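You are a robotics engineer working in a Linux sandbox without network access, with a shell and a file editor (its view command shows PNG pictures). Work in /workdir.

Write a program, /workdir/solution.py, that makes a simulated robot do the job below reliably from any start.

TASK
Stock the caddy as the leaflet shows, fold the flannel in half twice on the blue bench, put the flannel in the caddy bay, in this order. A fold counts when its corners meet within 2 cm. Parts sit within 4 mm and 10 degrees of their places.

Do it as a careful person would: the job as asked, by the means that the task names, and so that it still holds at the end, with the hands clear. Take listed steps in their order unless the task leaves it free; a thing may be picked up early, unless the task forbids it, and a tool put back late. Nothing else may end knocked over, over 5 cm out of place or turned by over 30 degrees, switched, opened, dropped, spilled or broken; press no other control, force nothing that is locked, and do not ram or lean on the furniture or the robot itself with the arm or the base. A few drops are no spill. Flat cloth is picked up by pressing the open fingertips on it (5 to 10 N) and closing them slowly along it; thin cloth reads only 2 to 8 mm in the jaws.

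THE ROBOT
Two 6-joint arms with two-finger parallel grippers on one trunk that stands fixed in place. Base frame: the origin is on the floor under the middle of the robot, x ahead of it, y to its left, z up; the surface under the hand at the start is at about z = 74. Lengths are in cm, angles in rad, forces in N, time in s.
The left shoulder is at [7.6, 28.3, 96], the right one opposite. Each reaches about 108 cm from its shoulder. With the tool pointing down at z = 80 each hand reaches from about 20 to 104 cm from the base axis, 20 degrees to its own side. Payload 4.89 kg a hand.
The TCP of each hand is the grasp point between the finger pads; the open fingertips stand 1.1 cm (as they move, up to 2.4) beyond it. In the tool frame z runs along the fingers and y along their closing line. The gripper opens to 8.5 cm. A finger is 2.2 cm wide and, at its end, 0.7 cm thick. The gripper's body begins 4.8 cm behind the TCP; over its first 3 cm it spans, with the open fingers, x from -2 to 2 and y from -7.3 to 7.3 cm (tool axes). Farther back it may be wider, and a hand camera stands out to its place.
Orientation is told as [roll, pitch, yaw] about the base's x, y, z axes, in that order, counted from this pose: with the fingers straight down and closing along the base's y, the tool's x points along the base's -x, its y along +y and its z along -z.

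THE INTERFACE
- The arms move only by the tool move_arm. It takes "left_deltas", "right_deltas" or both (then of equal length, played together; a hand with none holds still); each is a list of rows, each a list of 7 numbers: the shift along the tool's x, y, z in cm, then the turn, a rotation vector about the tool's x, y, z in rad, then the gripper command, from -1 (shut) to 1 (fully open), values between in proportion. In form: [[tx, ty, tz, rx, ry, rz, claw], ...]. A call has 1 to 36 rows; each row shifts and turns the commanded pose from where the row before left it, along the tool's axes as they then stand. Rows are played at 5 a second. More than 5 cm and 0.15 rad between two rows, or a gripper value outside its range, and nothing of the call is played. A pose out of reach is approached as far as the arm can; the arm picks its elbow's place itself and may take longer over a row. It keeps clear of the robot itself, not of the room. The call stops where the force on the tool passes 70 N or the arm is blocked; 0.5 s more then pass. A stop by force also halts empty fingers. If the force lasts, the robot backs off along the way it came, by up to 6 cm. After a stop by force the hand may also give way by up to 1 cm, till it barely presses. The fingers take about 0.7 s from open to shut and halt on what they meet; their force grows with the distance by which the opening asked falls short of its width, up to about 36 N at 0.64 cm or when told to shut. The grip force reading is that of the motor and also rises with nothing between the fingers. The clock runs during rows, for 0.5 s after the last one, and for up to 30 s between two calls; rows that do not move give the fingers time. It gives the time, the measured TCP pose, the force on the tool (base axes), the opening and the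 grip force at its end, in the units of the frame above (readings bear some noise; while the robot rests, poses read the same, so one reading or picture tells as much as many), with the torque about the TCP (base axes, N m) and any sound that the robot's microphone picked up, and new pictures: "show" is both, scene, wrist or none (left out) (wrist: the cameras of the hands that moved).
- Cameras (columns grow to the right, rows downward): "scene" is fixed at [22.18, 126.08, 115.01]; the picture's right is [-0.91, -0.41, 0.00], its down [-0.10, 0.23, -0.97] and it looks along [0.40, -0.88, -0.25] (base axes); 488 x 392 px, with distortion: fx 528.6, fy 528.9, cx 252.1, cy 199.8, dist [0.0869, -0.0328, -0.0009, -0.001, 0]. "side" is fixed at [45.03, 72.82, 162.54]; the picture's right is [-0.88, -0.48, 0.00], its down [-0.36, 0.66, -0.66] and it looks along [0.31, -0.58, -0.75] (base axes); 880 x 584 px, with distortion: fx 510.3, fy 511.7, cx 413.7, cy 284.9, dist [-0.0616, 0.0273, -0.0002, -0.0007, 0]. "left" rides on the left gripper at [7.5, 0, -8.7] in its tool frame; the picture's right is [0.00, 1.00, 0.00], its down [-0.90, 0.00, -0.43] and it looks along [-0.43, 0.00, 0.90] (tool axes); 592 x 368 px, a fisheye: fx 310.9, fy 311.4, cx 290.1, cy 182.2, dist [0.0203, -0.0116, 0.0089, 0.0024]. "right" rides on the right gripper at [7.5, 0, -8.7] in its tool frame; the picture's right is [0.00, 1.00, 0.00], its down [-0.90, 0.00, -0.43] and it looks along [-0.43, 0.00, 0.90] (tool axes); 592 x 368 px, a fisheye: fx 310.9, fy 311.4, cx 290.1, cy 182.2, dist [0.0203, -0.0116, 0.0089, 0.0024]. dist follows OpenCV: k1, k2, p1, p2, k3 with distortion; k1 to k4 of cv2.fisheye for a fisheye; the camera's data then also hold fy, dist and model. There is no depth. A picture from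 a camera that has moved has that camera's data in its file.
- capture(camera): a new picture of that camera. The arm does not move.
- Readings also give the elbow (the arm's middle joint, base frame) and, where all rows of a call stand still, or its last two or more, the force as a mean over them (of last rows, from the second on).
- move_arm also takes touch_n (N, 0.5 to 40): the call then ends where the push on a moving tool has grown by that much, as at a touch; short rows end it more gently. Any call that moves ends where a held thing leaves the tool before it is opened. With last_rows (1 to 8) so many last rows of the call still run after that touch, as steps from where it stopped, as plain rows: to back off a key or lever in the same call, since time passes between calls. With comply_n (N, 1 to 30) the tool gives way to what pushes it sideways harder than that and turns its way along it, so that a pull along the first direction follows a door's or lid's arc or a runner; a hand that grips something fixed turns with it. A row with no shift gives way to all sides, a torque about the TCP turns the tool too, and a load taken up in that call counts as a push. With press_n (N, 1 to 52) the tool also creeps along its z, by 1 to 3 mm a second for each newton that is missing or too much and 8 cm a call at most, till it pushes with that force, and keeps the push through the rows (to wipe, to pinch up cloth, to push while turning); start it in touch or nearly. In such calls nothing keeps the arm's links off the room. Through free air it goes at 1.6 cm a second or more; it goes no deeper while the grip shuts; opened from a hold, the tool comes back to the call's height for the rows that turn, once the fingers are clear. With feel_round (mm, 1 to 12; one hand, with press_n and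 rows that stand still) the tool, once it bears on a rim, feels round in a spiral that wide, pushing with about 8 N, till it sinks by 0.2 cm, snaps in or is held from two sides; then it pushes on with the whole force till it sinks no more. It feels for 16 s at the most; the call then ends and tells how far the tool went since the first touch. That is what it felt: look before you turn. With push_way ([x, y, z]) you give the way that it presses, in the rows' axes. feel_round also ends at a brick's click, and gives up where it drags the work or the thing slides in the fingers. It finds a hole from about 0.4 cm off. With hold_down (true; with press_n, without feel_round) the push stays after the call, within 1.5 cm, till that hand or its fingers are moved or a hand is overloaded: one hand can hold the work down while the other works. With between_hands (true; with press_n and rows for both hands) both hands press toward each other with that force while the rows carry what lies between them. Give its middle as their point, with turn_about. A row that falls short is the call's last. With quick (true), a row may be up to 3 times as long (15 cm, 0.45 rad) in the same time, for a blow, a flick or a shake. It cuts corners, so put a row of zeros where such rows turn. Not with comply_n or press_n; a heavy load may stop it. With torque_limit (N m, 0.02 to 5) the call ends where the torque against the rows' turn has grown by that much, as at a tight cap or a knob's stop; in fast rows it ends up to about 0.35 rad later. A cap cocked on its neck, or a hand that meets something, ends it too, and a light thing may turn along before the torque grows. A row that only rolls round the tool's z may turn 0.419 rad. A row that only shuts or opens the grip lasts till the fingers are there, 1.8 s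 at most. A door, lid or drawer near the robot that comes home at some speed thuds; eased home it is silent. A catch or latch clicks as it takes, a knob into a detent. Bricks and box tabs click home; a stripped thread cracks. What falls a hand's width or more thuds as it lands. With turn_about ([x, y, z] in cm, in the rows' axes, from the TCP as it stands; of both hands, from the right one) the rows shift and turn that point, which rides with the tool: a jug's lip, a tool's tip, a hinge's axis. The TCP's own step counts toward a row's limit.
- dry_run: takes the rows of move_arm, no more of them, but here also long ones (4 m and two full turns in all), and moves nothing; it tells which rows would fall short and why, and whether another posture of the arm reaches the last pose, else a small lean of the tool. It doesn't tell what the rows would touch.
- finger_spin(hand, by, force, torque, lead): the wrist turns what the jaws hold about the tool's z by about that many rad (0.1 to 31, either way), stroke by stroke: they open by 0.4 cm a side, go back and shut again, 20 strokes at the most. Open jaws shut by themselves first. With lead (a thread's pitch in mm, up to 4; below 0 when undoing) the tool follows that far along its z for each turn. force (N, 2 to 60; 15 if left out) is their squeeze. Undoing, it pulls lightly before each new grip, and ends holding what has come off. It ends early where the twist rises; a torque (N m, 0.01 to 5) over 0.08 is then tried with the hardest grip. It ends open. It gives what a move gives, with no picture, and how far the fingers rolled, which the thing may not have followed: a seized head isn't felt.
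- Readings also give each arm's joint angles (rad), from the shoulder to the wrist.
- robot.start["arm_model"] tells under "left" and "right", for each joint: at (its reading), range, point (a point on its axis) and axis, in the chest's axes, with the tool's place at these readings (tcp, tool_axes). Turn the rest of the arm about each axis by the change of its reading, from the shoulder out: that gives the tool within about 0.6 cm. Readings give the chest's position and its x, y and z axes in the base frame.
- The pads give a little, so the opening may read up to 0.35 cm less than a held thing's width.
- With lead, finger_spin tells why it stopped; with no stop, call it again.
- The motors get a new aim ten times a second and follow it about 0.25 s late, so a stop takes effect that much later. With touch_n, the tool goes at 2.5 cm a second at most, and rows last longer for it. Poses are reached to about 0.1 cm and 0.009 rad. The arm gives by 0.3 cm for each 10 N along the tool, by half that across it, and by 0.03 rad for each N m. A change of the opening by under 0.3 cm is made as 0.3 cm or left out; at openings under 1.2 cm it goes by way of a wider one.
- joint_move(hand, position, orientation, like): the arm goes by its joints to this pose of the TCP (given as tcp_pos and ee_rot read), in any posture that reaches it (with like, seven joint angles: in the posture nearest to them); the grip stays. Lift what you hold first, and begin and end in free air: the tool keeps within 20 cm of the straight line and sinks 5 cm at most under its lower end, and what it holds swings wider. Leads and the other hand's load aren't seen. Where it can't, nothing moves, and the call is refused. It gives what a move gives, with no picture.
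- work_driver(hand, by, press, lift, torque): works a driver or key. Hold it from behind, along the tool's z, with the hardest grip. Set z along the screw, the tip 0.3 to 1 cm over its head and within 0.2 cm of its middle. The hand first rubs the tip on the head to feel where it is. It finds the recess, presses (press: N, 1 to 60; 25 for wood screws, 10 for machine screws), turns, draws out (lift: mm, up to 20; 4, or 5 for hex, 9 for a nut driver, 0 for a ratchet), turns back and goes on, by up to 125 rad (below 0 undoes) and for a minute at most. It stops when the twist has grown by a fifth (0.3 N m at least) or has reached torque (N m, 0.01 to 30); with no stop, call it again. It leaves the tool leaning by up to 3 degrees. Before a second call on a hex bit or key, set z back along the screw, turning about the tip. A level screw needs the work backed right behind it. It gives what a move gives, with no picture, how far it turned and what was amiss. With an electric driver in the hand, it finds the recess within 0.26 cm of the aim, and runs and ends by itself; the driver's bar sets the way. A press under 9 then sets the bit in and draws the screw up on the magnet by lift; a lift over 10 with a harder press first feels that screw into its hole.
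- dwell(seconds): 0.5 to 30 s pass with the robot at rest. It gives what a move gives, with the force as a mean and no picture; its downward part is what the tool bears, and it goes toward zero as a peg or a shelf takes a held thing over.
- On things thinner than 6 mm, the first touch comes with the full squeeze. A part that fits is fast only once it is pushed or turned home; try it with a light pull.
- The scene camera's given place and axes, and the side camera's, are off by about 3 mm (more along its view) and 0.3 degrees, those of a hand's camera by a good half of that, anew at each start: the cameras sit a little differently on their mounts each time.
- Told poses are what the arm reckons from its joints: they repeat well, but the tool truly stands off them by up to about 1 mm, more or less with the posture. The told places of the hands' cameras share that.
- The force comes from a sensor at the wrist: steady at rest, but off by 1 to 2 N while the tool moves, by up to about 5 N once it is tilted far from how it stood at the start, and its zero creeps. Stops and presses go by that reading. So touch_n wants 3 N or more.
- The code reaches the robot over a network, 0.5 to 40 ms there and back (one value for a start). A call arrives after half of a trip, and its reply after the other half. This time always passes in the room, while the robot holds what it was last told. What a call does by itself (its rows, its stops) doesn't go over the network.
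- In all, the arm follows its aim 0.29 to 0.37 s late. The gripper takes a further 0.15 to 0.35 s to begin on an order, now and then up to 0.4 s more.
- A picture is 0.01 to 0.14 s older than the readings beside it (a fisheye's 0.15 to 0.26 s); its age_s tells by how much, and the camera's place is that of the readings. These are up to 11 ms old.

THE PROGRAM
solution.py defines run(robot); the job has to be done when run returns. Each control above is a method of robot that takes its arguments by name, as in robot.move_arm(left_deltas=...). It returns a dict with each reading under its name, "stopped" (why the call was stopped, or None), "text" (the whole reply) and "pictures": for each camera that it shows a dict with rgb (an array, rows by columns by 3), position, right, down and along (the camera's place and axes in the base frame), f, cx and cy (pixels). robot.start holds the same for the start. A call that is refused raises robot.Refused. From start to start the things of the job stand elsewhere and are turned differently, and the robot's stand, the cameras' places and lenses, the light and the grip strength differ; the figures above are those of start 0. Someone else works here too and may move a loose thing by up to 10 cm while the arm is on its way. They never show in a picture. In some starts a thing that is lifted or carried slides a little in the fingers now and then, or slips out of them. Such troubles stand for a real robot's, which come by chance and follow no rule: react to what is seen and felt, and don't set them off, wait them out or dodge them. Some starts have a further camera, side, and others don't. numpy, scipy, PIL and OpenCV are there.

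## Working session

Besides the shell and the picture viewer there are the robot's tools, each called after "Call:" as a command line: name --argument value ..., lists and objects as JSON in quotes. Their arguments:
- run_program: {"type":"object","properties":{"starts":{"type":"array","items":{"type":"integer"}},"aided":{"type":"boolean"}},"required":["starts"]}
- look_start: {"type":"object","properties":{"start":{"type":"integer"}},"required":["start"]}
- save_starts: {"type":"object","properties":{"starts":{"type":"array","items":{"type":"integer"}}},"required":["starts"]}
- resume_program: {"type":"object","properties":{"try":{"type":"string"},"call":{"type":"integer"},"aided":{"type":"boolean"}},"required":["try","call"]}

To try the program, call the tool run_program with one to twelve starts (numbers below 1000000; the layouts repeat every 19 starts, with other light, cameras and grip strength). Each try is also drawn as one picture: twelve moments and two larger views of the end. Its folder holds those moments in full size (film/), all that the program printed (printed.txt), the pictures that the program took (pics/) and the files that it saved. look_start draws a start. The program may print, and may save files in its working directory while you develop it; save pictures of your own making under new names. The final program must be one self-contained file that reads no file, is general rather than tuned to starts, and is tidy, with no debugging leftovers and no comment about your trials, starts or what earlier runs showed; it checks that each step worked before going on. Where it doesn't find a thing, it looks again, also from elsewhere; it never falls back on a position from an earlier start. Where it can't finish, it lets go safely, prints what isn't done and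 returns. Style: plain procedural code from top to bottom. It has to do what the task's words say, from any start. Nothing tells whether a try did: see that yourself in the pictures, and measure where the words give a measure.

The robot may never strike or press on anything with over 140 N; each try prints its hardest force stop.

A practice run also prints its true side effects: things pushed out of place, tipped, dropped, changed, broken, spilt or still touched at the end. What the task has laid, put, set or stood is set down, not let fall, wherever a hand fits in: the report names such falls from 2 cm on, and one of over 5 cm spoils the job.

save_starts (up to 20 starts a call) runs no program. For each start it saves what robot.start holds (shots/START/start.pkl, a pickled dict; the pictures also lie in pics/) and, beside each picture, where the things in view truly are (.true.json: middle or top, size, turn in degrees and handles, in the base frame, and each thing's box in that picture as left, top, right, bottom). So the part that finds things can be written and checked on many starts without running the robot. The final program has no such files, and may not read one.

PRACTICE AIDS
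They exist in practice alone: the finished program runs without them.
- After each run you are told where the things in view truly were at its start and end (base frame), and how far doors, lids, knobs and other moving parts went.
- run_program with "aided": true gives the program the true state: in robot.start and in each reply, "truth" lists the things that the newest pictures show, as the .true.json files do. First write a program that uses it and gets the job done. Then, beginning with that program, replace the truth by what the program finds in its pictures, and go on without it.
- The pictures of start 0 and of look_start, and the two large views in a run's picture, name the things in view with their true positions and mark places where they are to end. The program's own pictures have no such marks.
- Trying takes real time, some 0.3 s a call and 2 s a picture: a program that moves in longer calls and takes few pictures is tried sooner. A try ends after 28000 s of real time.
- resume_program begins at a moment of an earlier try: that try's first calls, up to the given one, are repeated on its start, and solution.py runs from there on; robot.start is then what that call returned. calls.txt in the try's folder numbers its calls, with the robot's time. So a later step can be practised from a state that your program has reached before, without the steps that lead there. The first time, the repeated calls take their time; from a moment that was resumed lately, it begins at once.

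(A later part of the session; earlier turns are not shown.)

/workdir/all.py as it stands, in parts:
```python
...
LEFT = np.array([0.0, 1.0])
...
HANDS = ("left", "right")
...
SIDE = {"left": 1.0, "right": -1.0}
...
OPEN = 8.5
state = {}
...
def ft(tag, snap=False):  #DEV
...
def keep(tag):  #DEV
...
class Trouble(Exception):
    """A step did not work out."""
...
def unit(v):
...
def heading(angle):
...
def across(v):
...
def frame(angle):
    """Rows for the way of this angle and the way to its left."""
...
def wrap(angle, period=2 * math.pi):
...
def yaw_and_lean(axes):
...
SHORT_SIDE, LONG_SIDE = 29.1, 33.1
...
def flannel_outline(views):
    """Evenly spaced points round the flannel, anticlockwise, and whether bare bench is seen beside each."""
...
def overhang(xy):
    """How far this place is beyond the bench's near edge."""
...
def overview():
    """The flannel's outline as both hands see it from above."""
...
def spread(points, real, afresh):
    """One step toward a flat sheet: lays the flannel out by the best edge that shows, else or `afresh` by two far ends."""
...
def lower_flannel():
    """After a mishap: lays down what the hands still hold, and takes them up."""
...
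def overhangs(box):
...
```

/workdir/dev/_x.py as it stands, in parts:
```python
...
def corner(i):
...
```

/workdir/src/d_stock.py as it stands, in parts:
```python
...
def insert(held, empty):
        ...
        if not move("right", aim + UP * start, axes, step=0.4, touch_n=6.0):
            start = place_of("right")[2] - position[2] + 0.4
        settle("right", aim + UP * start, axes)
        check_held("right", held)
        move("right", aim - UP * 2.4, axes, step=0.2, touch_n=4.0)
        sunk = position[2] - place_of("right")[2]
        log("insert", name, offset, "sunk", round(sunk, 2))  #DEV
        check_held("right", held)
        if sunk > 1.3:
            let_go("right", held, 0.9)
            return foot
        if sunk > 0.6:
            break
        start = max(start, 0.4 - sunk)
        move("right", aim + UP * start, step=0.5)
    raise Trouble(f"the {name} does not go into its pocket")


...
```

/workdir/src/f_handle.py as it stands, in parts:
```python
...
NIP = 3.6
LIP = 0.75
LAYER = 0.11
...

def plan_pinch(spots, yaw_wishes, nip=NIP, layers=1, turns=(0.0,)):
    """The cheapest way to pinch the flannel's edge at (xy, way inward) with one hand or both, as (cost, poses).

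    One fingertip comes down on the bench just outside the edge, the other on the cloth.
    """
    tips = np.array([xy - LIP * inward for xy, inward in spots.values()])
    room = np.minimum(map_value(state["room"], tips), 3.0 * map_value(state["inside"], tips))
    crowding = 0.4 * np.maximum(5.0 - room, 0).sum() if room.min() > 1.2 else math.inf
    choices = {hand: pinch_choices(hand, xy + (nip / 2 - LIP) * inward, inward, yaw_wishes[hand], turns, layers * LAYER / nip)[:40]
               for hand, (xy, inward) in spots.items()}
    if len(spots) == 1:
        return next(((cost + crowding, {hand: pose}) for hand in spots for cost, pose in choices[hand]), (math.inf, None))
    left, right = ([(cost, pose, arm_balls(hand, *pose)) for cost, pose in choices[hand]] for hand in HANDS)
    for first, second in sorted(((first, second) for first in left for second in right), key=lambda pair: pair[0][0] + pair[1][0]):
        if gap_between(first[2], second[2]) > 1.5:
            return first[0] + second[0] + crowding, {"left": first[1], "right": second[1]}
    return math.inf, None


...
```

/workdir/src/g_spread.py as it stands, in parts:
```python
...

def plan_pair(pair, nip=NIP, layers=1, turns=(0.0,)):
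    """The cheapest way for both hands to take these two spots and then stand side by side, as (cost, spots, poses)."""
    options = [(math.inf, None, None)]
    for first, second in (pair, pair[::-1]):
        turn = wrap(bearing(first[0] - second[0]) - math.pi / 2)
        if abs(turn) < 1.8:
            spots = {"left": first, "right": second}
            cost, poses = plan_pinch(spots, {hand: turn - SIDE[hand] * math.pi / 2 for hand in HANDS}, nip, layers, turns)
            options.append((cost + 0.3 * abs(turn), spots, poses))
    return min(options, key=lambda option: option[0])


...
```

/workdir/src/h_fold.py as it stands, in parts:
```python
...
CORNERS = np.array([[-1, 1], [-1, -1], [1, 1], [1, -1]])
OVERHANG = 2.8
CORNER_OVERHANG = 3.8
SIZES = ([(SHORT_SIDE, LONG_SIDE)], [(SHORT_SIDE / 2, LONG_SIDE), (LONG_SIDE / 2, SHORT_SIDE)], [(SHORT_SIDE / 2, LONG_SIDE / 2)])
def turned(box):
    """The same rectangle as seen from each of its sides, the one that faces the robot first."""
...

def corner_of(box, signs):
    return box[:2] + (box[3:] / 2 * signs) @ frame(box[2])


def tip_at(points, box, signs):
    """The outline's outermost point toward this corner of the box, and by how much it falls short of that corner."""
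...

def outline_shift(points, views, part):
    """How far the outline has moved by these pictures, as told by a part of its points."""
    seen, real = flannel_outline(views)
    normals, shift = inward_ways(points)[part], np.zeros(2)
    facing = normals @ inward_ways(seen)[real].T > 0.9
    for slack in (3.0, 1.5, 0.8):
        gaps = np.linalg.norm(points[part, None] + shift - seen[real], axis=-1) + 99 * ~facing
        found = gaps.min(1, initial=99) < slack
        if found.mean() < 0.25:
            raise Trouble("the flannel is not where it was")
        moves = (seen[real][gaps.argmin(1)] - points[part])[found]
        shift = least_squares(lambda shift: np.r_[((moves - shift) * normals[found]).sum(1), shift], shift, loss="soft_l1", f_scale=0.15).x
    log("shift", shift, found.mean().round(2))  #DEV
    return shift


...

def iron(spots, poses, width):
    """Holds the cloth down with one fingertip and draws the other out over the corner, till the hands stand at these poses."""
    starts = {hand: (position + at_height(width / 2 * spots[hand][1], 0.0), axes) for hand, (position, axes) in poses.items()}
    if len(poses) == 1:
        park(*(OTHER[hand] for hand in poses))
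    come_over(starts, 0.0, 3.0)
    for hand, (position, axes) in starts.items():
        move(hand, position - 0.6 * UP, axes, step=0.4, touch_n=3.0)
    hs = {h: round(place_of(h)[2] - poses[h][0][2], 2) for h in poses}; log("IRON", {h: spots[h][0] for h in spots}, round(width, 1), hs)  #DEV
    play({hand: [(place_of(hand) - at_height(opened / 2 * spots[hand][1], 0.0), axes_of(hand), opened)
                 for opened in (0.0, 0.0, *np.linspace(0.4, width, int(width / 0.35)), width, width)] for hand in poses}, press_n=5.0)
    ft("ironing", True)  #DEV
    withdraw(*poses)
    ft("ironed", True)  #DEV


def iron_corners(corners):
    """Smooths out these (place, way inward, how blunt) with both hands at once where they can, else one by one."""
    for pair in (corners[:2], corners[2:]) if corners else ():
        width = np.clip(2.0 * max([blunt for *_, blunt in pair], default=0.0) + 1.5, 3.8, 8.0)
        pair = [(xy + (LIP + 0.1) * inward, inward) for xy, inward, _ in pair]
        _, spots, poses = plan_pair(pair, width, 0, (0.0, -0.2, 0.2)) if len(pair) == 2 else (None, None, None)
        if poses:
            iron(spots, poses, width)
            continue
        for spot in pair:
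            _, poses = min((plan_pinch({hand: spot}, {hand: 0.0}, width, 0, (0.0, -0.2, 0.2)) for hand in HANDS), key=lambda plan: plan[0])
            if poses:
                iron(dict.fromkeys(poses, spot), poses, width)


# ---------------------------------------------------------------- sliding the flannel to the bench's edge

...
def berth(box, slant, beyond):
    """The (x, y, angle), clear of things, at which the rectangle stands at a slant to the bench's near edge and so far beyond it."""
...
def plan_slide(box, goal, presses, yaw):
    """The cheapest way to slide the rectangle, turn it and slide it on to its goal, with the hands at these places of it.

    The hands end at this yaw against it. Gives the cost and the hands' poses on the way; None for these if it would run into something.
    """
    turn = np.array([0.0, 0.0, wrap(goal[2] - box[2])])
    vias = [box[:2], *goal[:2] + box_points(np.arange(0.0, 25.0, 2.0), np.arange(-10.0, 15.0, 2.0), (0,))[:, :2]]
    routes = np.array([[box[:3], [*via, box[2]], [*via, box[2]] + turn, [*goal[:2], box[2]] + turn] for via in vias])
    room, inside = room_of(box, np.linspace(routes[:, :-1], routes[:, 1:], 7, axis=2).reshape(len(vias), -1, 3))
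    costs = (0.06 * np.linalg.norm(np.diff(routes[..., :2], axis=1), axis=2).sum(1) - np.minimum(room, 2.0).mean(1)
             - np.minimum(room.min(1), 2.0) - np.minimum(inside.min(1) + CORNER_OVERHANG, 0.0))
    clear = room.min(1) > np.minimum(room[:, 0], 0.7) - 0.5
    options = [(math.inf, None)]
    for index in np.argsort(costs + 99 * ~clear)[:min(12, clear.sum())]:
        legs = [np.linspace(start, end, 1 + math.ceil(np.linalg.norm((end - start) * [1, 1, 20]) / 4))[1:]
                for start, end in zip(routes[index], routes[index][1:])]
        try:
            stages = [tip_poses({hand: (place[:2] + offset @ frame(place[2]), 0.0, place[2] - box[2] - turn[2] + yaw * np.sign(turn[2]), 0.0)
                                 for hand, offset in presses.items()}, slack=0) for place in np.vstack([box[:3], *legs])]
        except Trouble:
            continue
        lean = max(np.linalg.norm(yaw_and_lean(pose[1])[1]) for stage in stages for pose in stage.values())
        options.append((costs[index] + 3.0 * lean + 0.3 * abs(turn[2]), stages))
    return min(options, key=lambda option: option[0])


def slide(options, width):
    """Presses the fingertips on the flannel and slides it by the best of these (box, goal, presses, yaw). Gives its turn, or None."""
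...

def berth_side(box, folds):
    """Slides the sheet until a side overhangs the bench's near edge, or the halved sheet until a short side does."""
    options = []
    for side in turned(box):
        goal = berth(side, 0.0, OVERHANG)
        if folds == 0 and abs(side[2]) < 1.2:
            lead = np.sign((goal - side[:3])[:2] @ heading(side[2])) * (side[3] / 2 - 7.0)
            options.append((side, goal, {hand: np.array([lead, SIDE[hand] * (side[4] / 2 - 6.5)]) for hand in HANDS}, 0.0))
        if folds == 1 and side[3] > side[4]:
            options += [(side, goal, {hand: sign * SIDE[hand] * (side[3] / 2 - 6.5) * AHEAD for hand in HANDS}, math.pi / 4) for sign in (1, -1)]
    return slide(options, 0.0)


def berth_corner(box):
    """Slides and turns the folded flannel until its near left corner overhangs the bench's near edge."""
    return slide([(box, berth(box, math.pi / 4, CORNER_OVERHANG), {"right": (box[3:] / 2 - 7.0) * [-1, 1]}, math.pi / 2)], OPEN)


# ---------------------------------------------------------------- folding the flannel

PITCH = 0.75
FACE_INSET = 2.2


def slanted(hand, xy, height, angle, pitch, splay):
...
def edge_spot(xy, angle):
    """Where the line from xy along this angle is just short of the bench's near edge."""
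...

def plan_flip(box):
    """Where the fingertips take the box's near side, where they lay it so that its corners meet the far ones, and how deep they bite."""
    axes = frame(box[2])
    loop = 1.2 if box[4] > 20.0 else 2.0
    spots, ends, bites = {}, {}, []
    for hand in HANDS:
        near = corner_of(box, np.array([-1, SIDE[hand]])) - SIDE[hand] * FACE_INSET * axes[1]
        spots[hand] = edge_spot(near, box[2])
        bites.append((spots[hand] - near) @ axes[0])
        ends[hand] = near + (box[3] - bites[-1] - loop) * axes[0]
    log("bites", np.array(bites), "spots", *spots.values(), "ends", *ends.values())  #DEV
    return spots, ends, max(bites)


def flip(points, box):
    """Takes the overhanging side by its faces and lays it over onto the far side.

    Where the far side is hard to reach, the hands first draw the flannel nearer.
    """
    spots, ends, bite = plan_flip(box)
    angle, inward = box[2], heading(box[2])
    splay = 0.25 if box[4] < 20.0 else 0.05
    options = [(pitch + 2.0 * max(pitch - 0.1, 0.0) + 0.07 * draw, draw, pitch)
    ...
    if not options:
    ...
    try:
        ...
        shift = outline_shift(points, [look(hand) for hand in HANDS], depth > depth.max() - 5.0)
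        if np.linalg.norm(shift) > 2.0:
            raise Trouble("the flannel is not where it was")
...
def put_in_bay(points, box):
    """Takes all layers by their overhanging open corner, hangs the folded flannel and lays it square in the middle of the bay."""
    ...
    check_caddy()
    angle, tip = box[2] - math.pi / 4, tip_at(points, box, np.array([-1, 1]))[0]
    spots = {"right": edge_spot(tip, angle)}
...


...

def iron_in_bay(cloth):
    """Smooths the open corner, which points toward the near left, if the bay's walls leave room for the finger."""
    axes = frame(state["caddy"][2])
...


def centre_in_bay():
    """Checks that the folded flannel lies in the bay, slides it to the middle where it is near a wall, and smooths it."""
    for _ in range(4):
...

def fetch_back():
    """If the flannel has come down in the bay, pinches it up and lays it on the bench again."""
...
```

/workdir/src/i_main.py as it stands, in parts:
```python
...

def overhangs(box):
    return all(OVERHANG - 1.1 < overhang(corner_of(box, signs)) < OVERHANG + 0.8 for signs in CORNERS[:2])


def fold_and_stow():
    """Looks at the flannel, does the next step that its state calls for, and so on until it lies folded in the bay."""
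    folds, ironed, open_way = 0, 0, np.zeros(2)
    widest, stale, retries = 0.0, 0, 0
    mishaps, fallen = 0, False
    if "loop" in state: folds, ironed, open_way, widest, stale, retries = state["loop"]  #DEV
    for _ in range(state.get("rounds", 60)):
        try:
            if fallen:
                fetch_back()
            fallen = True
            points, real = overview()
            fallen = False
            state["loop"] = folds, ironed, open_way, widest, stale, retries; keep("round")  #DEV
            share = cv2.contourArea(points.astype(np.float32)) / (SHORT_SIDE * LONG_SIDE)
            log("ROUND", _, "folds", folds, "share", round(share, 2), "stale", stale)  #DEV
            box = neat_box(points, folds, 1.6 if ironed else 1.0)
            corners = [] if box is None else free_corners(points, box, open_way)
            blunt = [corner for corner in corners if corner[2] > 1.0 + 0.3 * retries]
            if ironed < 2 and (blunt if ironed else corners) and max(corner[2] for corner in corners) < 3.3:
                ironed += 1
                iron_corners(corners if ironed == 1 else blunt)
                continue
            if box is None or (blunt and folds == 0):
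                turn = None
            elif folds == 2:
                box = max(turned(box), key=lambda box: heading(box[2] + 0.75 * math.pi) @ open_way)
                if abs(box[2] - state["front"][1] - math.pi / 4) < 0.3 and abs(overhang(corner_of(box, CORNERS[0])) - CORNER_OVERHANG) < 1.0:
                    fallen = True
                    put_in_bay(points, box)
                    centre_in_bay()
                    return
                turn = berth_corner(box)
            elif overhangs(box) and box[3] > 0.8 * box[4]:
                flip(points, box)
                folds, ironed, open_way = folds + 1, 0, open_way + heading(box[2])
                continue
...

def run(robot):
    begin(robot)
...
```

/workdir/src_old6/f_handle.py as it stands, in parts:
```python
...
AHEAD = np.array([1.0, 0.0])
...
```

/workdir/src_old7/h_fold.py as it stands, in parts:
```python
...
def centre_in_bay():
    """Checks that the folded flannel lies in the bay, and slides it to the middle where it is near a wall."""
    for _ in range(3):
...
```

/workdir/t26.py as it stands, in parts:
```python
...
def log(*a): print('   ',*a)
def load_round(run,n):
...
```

View /workdir/v/a.png

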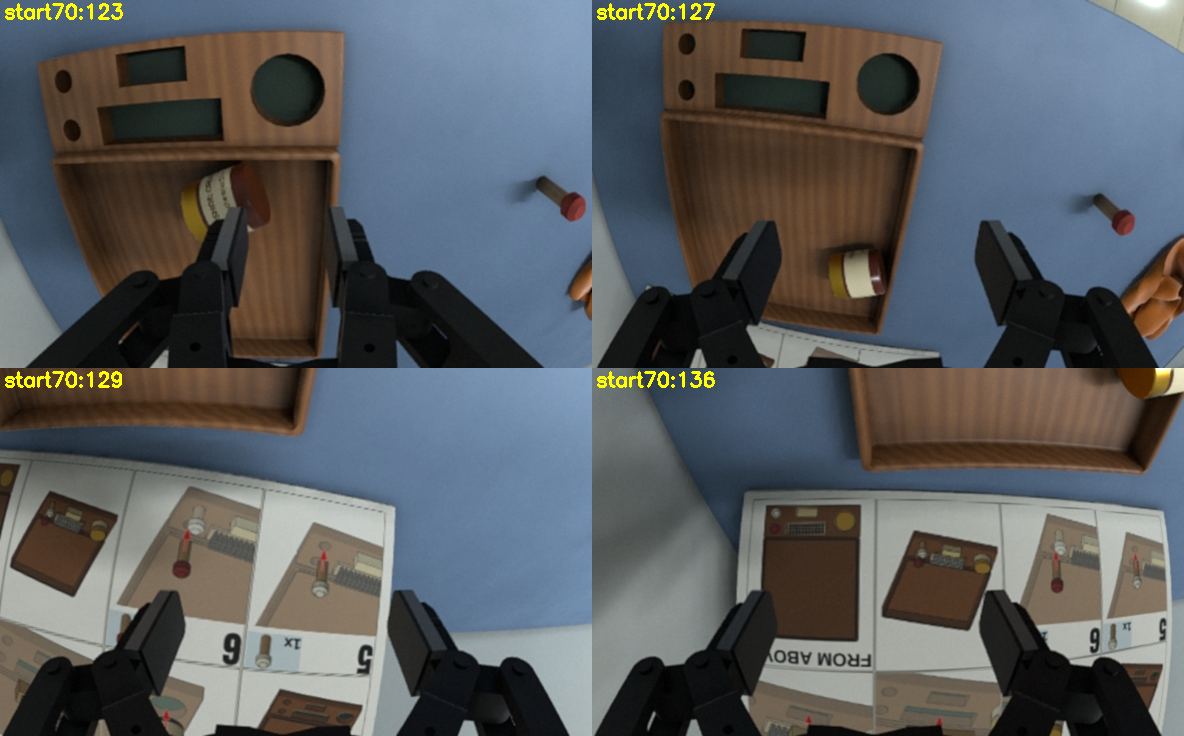

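```bash
cd /workdir; rm -rf src_old8; cp -r src src_old8
python3 - <<'E'
import re
p='src/h_fold.py'; s=open(p).read()
def sub(a,b,new):
    global s
    i=s.index(a); j=s.index(b,i); s=s[:i]+new+s[j:]
sub('def corner_of(box, signs):','def outline_shift(','''def facing(box, way):
    """The same rectangle with its length along this way."""
    return max(turned(box), key=lambda box: heading(box[2]) @ way)


def corner_of(box, signs):
    return box[:2] + (box[3:] / 2 * signs) @ frame(box[2])


def real_corner(points, box, signs):
    """Where this corner of the box is by the outline round it, and by how much the outline falls short of that place."""
    depths = box[3:] / 2 - (points - box[:2]) @ frame(box[2]).T * signs
    beside = (depths < 2.0) & (np.abs(depths[:, ::-1] - 5.5) < 2.5)
    apex = np.array([np.median(depth[near]) if near.any() else 0.0 for depth, near in zip(depths.T, beside.T)])
    short = (depths - apex).sum(1) / math.sqrt(2)
    if short.min() < 0.1:
        apex = depths[short < short.min() + 0.08].mean(0) - 0.1
    return corner_of(box, signs) - (apex * signs) @ frame(box[2]), short.min()


def neat_box(points, folds, slack):
    """The rectangle that the outline makes, if it is that of the sheet after so many neat folds; else None.

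    A side that overhangs the bench droops, so it is reckoned from the far side and the length seen before.
    """
    middle, sizes, degrees = cv2.minAreaRect(points.astype(np.float32))
    fit = least_squares(lambda box: (np.abs((points - box[:2]) @ frame(box[2]).T) - box[3:] / 2).max(1),
                        [*middle, math.radians(degrees), *sizes], loss="cauchy", f_scale=0.3)
    box = turned(fit.x)[0]
    droops = all(overhang(corner_of(box, signs)) > -0.5 for signs in CORNERS[:2])
    ragged = np.percentile(np.abs(fit.fun), 90)
    log("BOX", folds, box, "ragged %.2f" % ragged, np.array([real_corner(points, box, signs)[1] for signs in CORNERS]), droops)  #DEV
    for length, width in (size for pair in SIZES[folds] for size in (pair, pair[::-1])):
        excess = box[3:] - (length, width)
        if ragged < 1.5 and excess.max() < slack and excess[0] > -1.8 - 2.5 * droops and excess[1] > -1.8:
            if droops and length > 20.0:
                length = np.clip(state.get("length", length), length, length + 0.8 * folds)
                return np.r_[box[:2] + (box[3] - length) / 2 * heading(box[2]), box[2], length, box[4]]
            return box
    return None


def corner_toward(points, box, way):
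    """The corner of the box that lies this way from its middle, as (place, way inward, how blunt)."""
    signs = np.sign(frame(box[2]) @ way)
    xy, blunt = real_corner(points, box, signs)
    return xy, -unit(signs) @ frame(box[2]), blunt


def plan_folds(points, box):
    """The ways of the two folds, and how blunt the corners of the four layers are, from the bottom up.

    A corner that is tucked under comes to light only when a fold turns it over, and it lies flat best under other layers.
    """
    options = []
    for side in turned(box):
        for ways in (frame(side[2]), frame(side[2]) * [[1], [-1]]):
            blunts = np.array([corner_toward(points, box, signs @ ways)[2] for signs in LAYERS])
            cost = np.maximum(blunts - 0.35, 0.0) ** 2 @ (5.0, 1.0, 1.3, 3.0) + 5.0 * (blunts[0] > TUCKED) + 0.15 * abs(side[2])
            options.append((cost, ways, blunts))
    log("PLAN", *min(options, key=lambda option: option[0])[::2], min(options, key=lambda option: option[0])[1].ravel())  #DEV
    return min(options, key=lambda option: option[0])[1:]


''')
s=s.replace('''OVERHANG = 2.8
''','''# The corners of the four layers, from the bottom up, by their signs along the ways of the two folds.
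LAYERS = np.array([[1, 1], [-1, 1], [-1, -1], [1, -1]])
TUCKED = 0.9
OVERHANG = 2.8
''')
sub('def iron_corners(corners):','# ---------------------------------------------------------------- sliding','''def iron_corners(corners):
    """Smooths out the first of these (place, way inward, how blunt), and with the other hand one beside it. Gives how many."""
    corners = corners[:1] + [corner for corner in corners[1:] if corner[1] @ corners[0][1] > -0.5][:1]
    width = np.clip(2.0 * max(blunt for *_, blunt in corners) + 2.2, 4.2, 8.0)
    pair = [(xy + (LIP + 0.1) * inward, inward) for xy, inward, _ in corners]
    plans = [plan_pair(pair, width, -IRON_SLOPE, (0.0, -0.2, 0.2))] if len(pair) == 2 else []
    for hand in HANDS:
        cost, poses = plan_pinch({hand: pair[0]}, {hand: 0.0}, width, -IRON_SLOPE, (0.0, -0.2, 0.2))
        plans.append((cost + 2.0, {hand: pair[0]}, poses))
    _, spots, poses = min(plans, key=lambda plan: plan[0])
    if poses:
        iron(spots, poses, width)
    return corners[:len(poses or "1")]


''')
s=s.replace('''def iron(spots, poses, width):''','''IRON_SLOPE = 0.06


def iron(spots, poses, width):''')
sub('def berth_side(box, folds):','# ---------------------------------------------------------------- folding the flannel','''def berth_side(box, folds):
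    """Turns the sheet or the halved sheet square to the bench's near edge; once it is so, slides it until its near side overhangs."""
    turn = wrap(state["front"][1] - box[2])
    step = turn if abs(turn) < 1.9 else turn / 2
    goal = berth(box, step - turn, OVERHANG if abs(turn) < 0.35 else -5.0)
    if overhang(box[:2]) < -box[3] / 2:
        state["length"] = box[3]
    if folds == 1:
        return slide([(box, goal, {hand: sign * SIDE[hand] * (box[3] / 2 - 6.5) * AHEAD for hand in HANDS}, yaw)
                      for sign in (1, -1) for yaw in (math.pi / 4, -math.pi / 4)], 0.0)
    if abs(turn) < 0.35:
        lead = np.sign((goal - box[:3])[:2] @ heading(box[2])) * (box[3] / 2 - 7.0)
        return slide([(box, goal, {hand: np.array([lead, SIDE[hand] * (box[4] / 2 - 6.5)]) for hand in HANDS}, 0.0)], 0.0)
    return slide([(box, goal, {hand: 10.5 * SIDE[hand] * across(heading(-box[2] - step / 2)) for hand in HANDS}, step / 2)], 0.0)


def berth_corner(box):
    """Turns the folded flannel's near left corner to the bench's near edge; once it is so, slides it until that corner overhangs."""
    turn = wrap(state["front"][1] + math.pi / 4 - box[2])
    goal = berth(box, math.pi / 4, CORNER_OVERHANG if abs(turn) < 0.5 else -3.0)
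    return slide([(box, goal, {"right": (box[3:] / 2 - 7.0) * [-1, 1]}, yaw) for yaw in (math.pi / 2, -math.pi / 2)], OPEN)


''')
s=s.replace("place[2] - box[2] - turn[2] + yaw * np.sign(turn[2]), 0.0)","place[2] - box[2] - turn[2] + yaw, 0.0)")
s=s.replace("The hands end at this yaw against it.","The hands end at this yaw.")
s=s.replace('''        options.append((costs[index] + 3.0 * lean + 0.3 * abs(turn[2]), stages))''','''        options.append((costs[index] + 3.0 * lean + 0.3 * abs(yaw - turn[2]), stages))''')
s=s.replace('''FACE_INSET = 2.2
''','')
sub('def plan_flip(box):','def flip(points, box):','''def plan_flip(points, box, free):
    """Where the fingertips take the box's near side, where they lay it so that its corners meet the far ones, and how deep they bite.

    The hands in `free` are on sides that end in the sheet's own corners; they keep off these, and the fold goes by them.
    """
    axes = frame(box[2])
    corners = {(end, hand): axes @ (real_corner(points, box, np.array([end, SIDE[hand]]))[0] - box[:2]) for end in (-1, 1) for hand in HANDS}
    aside = np.mean([corners[1, hand][1] - corners[-1, hand][1] for hand in free])
    loop = 1.2 if len(free) == 2 else 2.4
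    spots, ends, bites = {}, {}, []
    for hand in HANDS:
        near = np.array([-box[3] / 2, corners[-1, hand][1] - SIDE[hand] * (3.6 if hand in free else 2.2)])
        spots[hand] = edge_spot(box[:2] + near @ axes, box[2])
        bites.append((spots[hand] - box[:2]) @ axes[0] - near[0])
        far = corners[1, hand if hand in free else free[0]][0]
        ends[hand] = box[:2] + np.array([far - bites[-1] - loop, near[1] + aside]) @ axes
    log("bites", np.array(bites), "spots", *spots.values(), "ends", *ends.values(), "aside %.2f" % aside)  #DEV
    return spots, ends, max(bites)


''')
s=s.replace("def flip(points, box):","def flip(points, box, free):").replace("spots, ends, bite = plan_flip(box)","spots, ends, bite = plan_flip(points, box, free)")
s=s.replace("if np.linalg.norm(shift) > 2.0:","if np.linalg.norm(shift) > 3.5:")
s=s.replace("angle, tip = box[2] - math.pi / 4, tip_at(points, box, np.array([-1, 1]))[0]","""angle = box[2] - math.pi / 4
    tip = points[points @ heading(angle) < (points @ heading(angle)).min() + 0.3].mean(0)""")
sub('def iron_in_bay(cloth):','def centre_in_bay():','')
s=s.replace('''            iron_in_bay(cloth)
''','').replace("slides it to the middle where it is near a wall, and smooths it.","and slides it to the middle where it is near a wall.")
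open(p,'w').write(s)

p='src/f_handle.py'; s=open(p).read()
s=s.replace("def plan_pinch(spots, yaw_wishes, nip=NIP, layers=1, turns=(0.0,)):","def plan_pinch(spots, yaw_wishes, nip=NIP, slope=LAYER / NIP, turns=(0.0,)):").replace("turns, layers * LAYER / nip)[:40]","turns, slope)[:40]")
open(p,'w').write(s)
p='src/g_spread.py'; s=open(p).read()
s=s.replace("def plan_pair(pair, nip=NIP, layers=1, turns=(0.0,)):","def plan_pair(pair, nip=NIP, slope=LAYER / NIP, turns=(0.0,)):").replace("nip, layers, turns)","nip, slope, turns)")
open(p,'w').write(s)
E
grep -n "tip_at\|free_corners" src/*.py t26.py; cat t26.py
```

```text
src/i_main.py:26:            corners = [] if box is None else free_corners(points, box, open_way)
t26.py:15:    cs=free_corners(pts,box,np.array(ow,float)); print(' corners',[(c[0],round(c[2],2)) for c in cs], [overhang(corner_of(box,s)).round(1) for s in CORNERS])
from off import *
import os,time,off
def log(*a): print('   ',*a)
def load_round(run,n):
    s=pickle.load(open(f'runs/{run}/s{n:04d}.pkl','rb'))
    fs=sorted(f for f in glob.glob(f'runs/{run}/v*.pkl') if int(f[-8:-4])<=n)[-2:]
    vs=[vpkl(f) for f in fs]; blk=state['block']
    state.update(s); state.setdefault('block',blk)
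    return vs
if __name__=='__main__':
  for run,n,folds,ow in [('038_start35',273,0,(0,0)),('038_start35',301,0,(0,0)),('038_start35',312,0,(0,0)),('038_start35',335,1,(1,0)),('038_start35',346,1,(0,1)),('038_start35',369,2,(1,1)),('038_start35',380,2,(-1.4,0))]:
    vs=load_round(run,n); pts,real=flannel_outline(vs); print(run,n,state['front'])
    box=neat_box(pts,folds,1.0); print(' box',box)
    if box is None: continue
    cs=free_corners(pts,box,np.array(ow,float)); print(' corners',[(c[0],round(c[2],2)) for c in cs], [overhang(corner_of(box,s)).round(1) for s in CORNERS])
    def iron(spots,poses,width): print('   iron',{h:(spots[h][0],np.r_[yaw_and_lean(poses[h][1])]) for h in poses},width)
    off.iron=iron; off.log=log; t=time.time(); iron_corners(cs); print(' t',round(time.time()-t,1))
```

```bash
cd /workdir; python3 - <<'E'
p='src/h_fold.py'; s=open(p).read()
def sub(a,b,new):
    global s
    i=s.index(a); j=s.index(b,i); s=s[:i]+new+s[j:]
sub('def iron_corners(corners):','# ---------------------------------------------------------------- sliding','''def iron_corners(points, box, rough):
    """Smooths out the first of these (way to a corner, how blunt), and with the other hand one beside it. Gives the rest."""
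    chosen = [0] + [index for index in range(1, len(rough)) if unit(rough[index][0]) @ unit(rough[0][0]) > -0.5][:1]
    width = np.clip(2.0 * max(rough[index][1] for index in chosen) + 2.2, 4.2, 8.0)
    pair = [(xy + (LIP + 0.1) * inward, inward) for xy, inward, _ in (corner_toward(points, box, rough[index][0]) for index in chosen)]
    plans = [plan_pair(pair, width, -IRON_SLOPE, (0.0, -0.2, 0.2))] if len(pair) == 2 else []
    for hand in HANDS:
        cost, poses = plan_pinch({hand: pair[0]}, {hand: 0.0}, width, -IRON_SLOPE, (0.0, -0.2, 0.2))
        plans.append((cost + 2.0, {hand: pair[0]}, poses))
    _, spots, poses = min(plans, key=lambda plan: plan[0])
    if poses:
        iron(spots, poses, width)
    done = chosen if poses and len(poses) == 2 else chosen[:1]
    return [corner for index, corner in enumerate(rough) if index not in done]


''')
s=s.replace('TUCKED = 0.9\n','ROUGH, TUCKED = 0.75, 1.0\n')
open(p,'w').write(s)
p='src/i_main.py'; s=open(p).read()
sub('def overhangs(box):','def run(robot):','''def overhangs(box):
    return all(OVERHANG - 0.9 < overhang(corner_of(box, signs)) < OVERHANG + 0.8 for signs in CORNERS[:2])


def fold_step(points, box, job):
    """Does the next step with a flannel that lies flat or neatly folded. Tells whether there was one."""
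    if job["rough"] is None:
        job["rough"] = [(way, corner_toward(points, box, way)[2]) for way in CORNERS @ frame(box[2])]
        job["rough"] = [(way, blunt) for way, blunt in job["rough"] if blunt > ROUGH]
        if any(blunt > 3.0 for _, blunt in job["rough"]):
            return False
    if job["rough"]:
        job["rough"] = iron_corners(points, box, job["rough"])
        return True
    if job["ways"] is None:
        job["ways"], job["blunts"] = plan_folds(points, box)
        if job["blunts"][0] > TUCKED + 0.3 * job["attempt"]:
            job["stale"] = 9
            return False
    ways, folds = np.array([heading(facing(box, way)[2]) for way in job["ways"]]), job["folds"]
    if folds == 2:
        box = facing(box, ways.sum(0) @ frame(-0.75 * math.pi))
        if abs(box[2] - state["front"][1] - math.pi / 4) < 0.3 and abs(overhang(corner_of(box, CORNERS[0])) - CORNER_OVERHANG) < 0.8:
            job["fallen"] = True
            put_in_bay(points, box)
            centre_in_bay()
            job["folds"] = 3
            return True
        turn = berth_corner(box)
    elif overhangs(facing(box, ways[folds])):
        flip(points, facing(box, ways[folds]), [hand for hand in HANDS if folds == 0 or SIDE[hand] * ways[0] @ LEFT > 0])
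        turned_up = [(ways[0] + ways[1], 1), (ways[0] - ways[1], 2)] if folds == 0 else [(ways[0] + ways[1], 3)]
        job.update(folds=folds + 1, rough=[(way, job["blunts"][layer]) for way, layer in turned_up if job["blunts"][layer] > ROUGH])
        return True
    else:
        turn = berth_side(facing(box, ways[folds]), folds)
    job["ways"] = ways @ frame(turn or 0.0)
    return turn is not None


def fold_and_stow():
    """Looks at the flannel, does the next step that its state calls for, and so on until it lies folded in the bay."""
    job = {"folds": 0, "ways": None, "rough": None, "fallen": False, "widest": 0.0, "stale": 0, "attempt": 0}
    job.update(state.get("job", {}))  #DEV
    mishaps = 0
    for _ in range(state.get("rounds", 60)):
        try:
            if job["fallen"]:
                fetch_back()
            job["fallen"] = True
            points, real = overview()
            job["fallen"] = False
            state["job"] = job; keep("round")  #DEV
            share = cv2.contourArea(points.astype(np.float32)) / (SHORT_SIDE * LONG_SIDE)
            log("ROUND", _, "folds", job["folds"], "share", round(share, 2), "stale", job["stale"])  #DEV
            box = neat_box(points, job["folds"], 1.3)
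            if box is None or not fold_step(points, box, job):
                stale = 0 if share > job["widest"] + 0.06 and job["stale"] < 9 else job["stale"] + 1
                afresh = job["folds"] > 0 or share < 0.35 or stale > 1
                job.update(widest=0.0 if afresh else max(job["widest"], share), stale=0 if afresh else stale,
                           attempt=job["attempt"] + (job["ways"] is not None), folds=0, ways=None, rough=None)
                spread(points, real, afresh)
            if job["folds"] == 3:
                return
        except Trouble as trouble:
            log("TROUBLE", trouble); ft("trouble", True)  #DEV
            lower_flannel()
            mishaps += 1
            if mishaps > 20:
                raise
    raise Trouble("the flannel is not folded")


''')
open(p,'w').write(s)

p='src/d_stock.py'; s=open(p).read()
s=s.replace("        if sunk > 1.3:\n","        if sunk > 0.85:\n")
open(p,'w').write(s)
E
cat > t30.py <<'E'
from t26 import *
import off
off.log=log
def fake_slide(options,width):
    t=time.time(); (cost,stages),box,goal=min(((plan_slide(*o),*o[:2]) for o in options),key=lambda p:p[0][0])
    print('    slide cost %.2f'%cost,box,goal,'n',stages and len(stages),'t %.1f'%(time.time()-t))
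    if stages:
        for st in (stages[0],stages[-1]): print('      ',{h:(p[0].round(1).tolist(),np.r_[yaw_and_lean(p[1])].round(2).tolist()) for h,p in st.items()})
    return stages and wrap(goal[2]-box[2])
off.slide=fake_slide
off.iron=lambda spots,poses,width: print('    iron',{h:(spots[h][0],np.r_[yaw_and_lean(poses[h][1])]) for h in poses},round(width,1))
off.flip=lambda points,box,free: print('    flip',free,plan_flip(points,box,free) and '')
off.put_in_bay=lambda *a: print('    bay'); off.centre_in_bay=lambda:0
I=np.eye(2)
for run,n,folds,ways,rough in [('039_start57',413,0,None,None),('039_start57',528,0,None,[]),('039_start67',499,0,None,[]),('039_start67',499,0,-I,[]),('039_start58',596,0,I,[]),('039_start58',619,1,I,[]),('039_start58',619,1,I*[[1],[-1]],[]),('039_start58',619,1,I,[(np.array([1,1.]),1.2),(np.array([1,-1.]),1)]),('039_start72',530,1,I[::-1],[]),('039_start67',555,1,I[::-1],[]),('039_start67',578,2,I[::-1],[]),('039_start58',687,2,frame(0.75*np.pi),[])]:
    vs=load_round(run,n); pts,real=flannel_outline(vs); print(run,n,np.round(vs[1]['T']['flannel']['own_corners'],1).tolist())
    box=neat_box(pts,folds,1.3)
    if box is None: continue
    job=dict(folds=folds,ways=ways,rough=rough,attempt=0,blunts=np.zeros(4)); fold_step(pts,box,job)
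E
python3 lint.py; python3 t30.py 2>&1 | cut -c1-200
```

```text
dups set() 2219
unused ['run']
dups set() 2135
039_start57 413 [[90.8, -16.2, 75.3], [66.2, -13.4, 74.1], [61.2, 15.3, 74.4], [87.5, 14.4, 74.1]]
    BOX 0 [76.5  -0.24  0.02 28.96 32.71] ragged 0.49 [-0.11  2.3   1.69  0.23] False
    iron {'left': (array([ 62.89, -16.07]), array([-0.76, -0.04, -0.04]))} 6.8
039_start57 528 [[90.0, -16.6, 74.5], [61.4, -15.6, 74.6], [61.3, 16.8, 74.1], [89.1, 15.3, 74.1]]
    BOX 0 [75.75 -0.11 -0.01 29.   33.18] ragged 0.29 [0.02 1.11 1.18 0.07] False
    PLAN 2.6215521893743956 [0.07 1.11 0.02 1.18] [ 1.   -0.01 -0.01 -1.  ]
    slide cost -3.74 [75.75 -0.11 -0.01 29.   33.18] [71.44 -0.03 -0.  ] n 4 t 0.1
       {'left': ([68.4, 10.1, 76.4], [-0.01, 0.0, 0.0]), 'right': ([68.1, -10.1, 76.4], [-0.01, 0.0, 0.0])}
       {'left': ([64.0, 10.1, 76.4], [0.0, 0.0, 0.0]), 'right': ([63.9, -10.1, 76.4], [0.0, 0.0, 0.0])}
039_start67 499 [[71.4, -17.7, 74.1], [98.8, -15.8, 74.1], [100.4, 16.1, 74.5], [72.1, 14.2, 74.1]]
    BOX 0 [85.45 -0.65  0.02 28.88 33.27] ragged 0.30 [ 0.99  0.05 -0.11  1.29] False
    PLAN 2.373266460062692 [-0.11  1.29  0.05  0.99] [-0.02  1.    1.    0.02]
    slide cost -3.24 [85.45 -0.65  1.59 33.27 28.88] [86.27  0.14  0.01] n 10 t 0.2
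       {'left': ([78.0, 6.7, 76.4], [0.79, 0.0, 0.0]), 'right': ([92.7, -8.1, 76.4], [0.79, 0.08, 0.03])}
       {'left': ([93.4, 7.6, 76.4], [-0.79, 0.14, -0.05]), 'right': ([78.8, -7.2, 76.4], [-0.79, 0.0, 0.0])}
039_start67 499 [[71.4, -17.7, 74.1], [98.8, -15.8, 74.1], [100.4, 16.1, 74.5], [72.1, 14.2, 74.1]]
    BOX 0 [85.45 -0.65  0.02 28.88 33.27] ragged 0.30 [ 0.99  0.05 -0.11  1.29] False
    slide cost -3.24 [85.45 -0.65 -3.12 28.88 33.27] [86.4   0.14 -1.56] n 10 t 0.2
       {'left': ([92.6, 6.9, 76.4], [-0.78, 0.11, -0.05]), 'right': ([78.1, -8.1, 76.4], [-0.78, 0.0, 0.0])}
       {'left': ([79.0, 7.6, 76.4], [0.78, 0.0, 0.0]), 'right': ([93.5, -7.4, 76.4], [0.78, 0.14, 0.06])}
039_start58 596 [[81.4, -16.9, 74.1], [52.4, -16.4, 73.0], [53.1, 16.4, 71.8], [81.1, 16.4, 75.4]]
    BOX 0 [67.24 -0.03 -0.   29.01 33.15] ragged 0.29 [ 0.79 -0.25  0.36 -0.02] True
    bites [1.89 1.99] spots [54.59 12.88] [ 54.58 -12.89] ends [78.75 12.75] [ 78.22 -13.02] aside -0.03
    flip ['left', 'right'] 
039_start58 619 [[81.4, -16.9, 74.1], [80.8, -16.7, 74.4], [81.3, 16.3, 75.5], [81.1, 16.5, 75.1]]
    BOX 1 [74.2  -0.06 -0.01 14.53 33.6 ] ragged 0.15 [0.16 0.48 0.11 0.26] False
    slide cost -3.10 [74.2  -0.06  1.57 33.6  14.53] [76.69  5.49 -0.  ] n 11 t 0.7
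       {'left': ([74.3, 10.2, 76.4], [0.78, 0.0, 0.0]), 'right': ([74.2, -10.4, 76.4], [0.78, 0.0, 0.0])}
       {'left': ([87.2, 5.5, 76.4], [-0.79, -0.07, -0.01]), 'right': ([66.1, 5.5, 76.4], [-0.79, 0.1, -0.0])}
039_start58 619 [[81.4, -16.9, 74.1], [80.8, -16.7, 74.4], [81.3, 16.3, 75.5], [81.1, 16.5, 75.1]]
    BOX 1 [74.2  -0.06 -0.01 14.53 33.6 ] ragged 0.15 [0.16 0.48 0.11 0.26] False
    slide cost -3.00 [74.2  -0.06 -1.58 33.6  14.53] [76.69  5.49 -0.  ] n 11 t 0.8
       {'left': ([74.3, 10.2, 76.4], [-0.79, 0.0, 0.0]), 'right': ([74.2, -10.4, 76.4], [-0.79, 0.0, 0.0])}
       {'left': ([66.1, 5.5, 76.4], [0.79, 0.1, -0.0]), 'right': ([86.8, 5.2, 76.4], [0.79, 0.08, 0.11])}
039_start58 619 [[81.4, -16.9, 74.1], [80.8, -16.7, 74.4], [81.3, 16.3, 75.5], [81.1, 16.5, 75.1]]
    BOX 1 [74.2  -0.06 -0.01 14.53 33.6 ] ragged 0.15 [0.16 0.48 0.11 0.26] False
    iron {'left': (array([80.84, 16.11]), array([-0.79,  0.04,  0.04])), 'right': (array([ 80.78, -16.3 ]), array([ 0.78,  0.04, -0.04]))} 4.6
039_start72 530 [[52.8, 7.8, 73.0], [52.8, 7.4, 72.7], [85.7, 6.3, 74.1], [85.4, 6.1, 75.7]]
    BOX 1 [69.03 -0.3  -0.01 32.83 13.54] ragged 0.50 [-0.23  0.42 -0.1  -0.05] True
    bites [2.51 2.59] spots [54.4   3.74] [54.39 -4.87] ends [80.97  2.35] [80.79 -6.26] aside -1.11
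    flip ['left'] 
039_start67 555 [[95.9, 6.1, 74.7], [94.3, 5.6, 74.1], [62.7, 8.2, 72.9], [62.8, 6.8, 75.4]]
    BOX 1 [78.76  0.32 -0.02 33.81 14.23] ragged 0.28 [ 0.32  0.26  0.98 -0.32] True
    bites [2.19 2.38] spots [64.31  4.12] [64.37 -4.41] ends [91.13  3.58] [90.81 -4.94] aside -0.11
    flip ['left'] 
039_start67 578 [[94.5, 6.6, 74.5], [93.0, 5.9, 74.1], [94.5, 7.4, 75.8], [95.0, 6.3, 74.1]]
    BOX 2 [86.82  0.25  0.   16.59 14.32] ragged 0.15 [0.08 0.23 0.65 0.13] False
    slide cost -3.09 [86.82  0.25 -1.57 14.32 16.59] [78.57  0.09  0.79] n 16 t 0.1
       {'right': ([88.0, 0.3, 76.4], [-0.79, 0.05, 0.03])}
       {'right': ([77.5, 0.9, 76.4], [1.57, 0.0, 0.0])}
039_start58 687 [[51.6, -0.5, 75.3], [51.7, -1.3, 74.7], [52.3, -0.1, 74.7], [52.4, -0.4, 74.6]]
    BOX 2 [62.8   0.13 -0.77 14.91 16.92] ragged 0.55 [ 0.34 -0.46 -0.03  0.84] False
    bay
```

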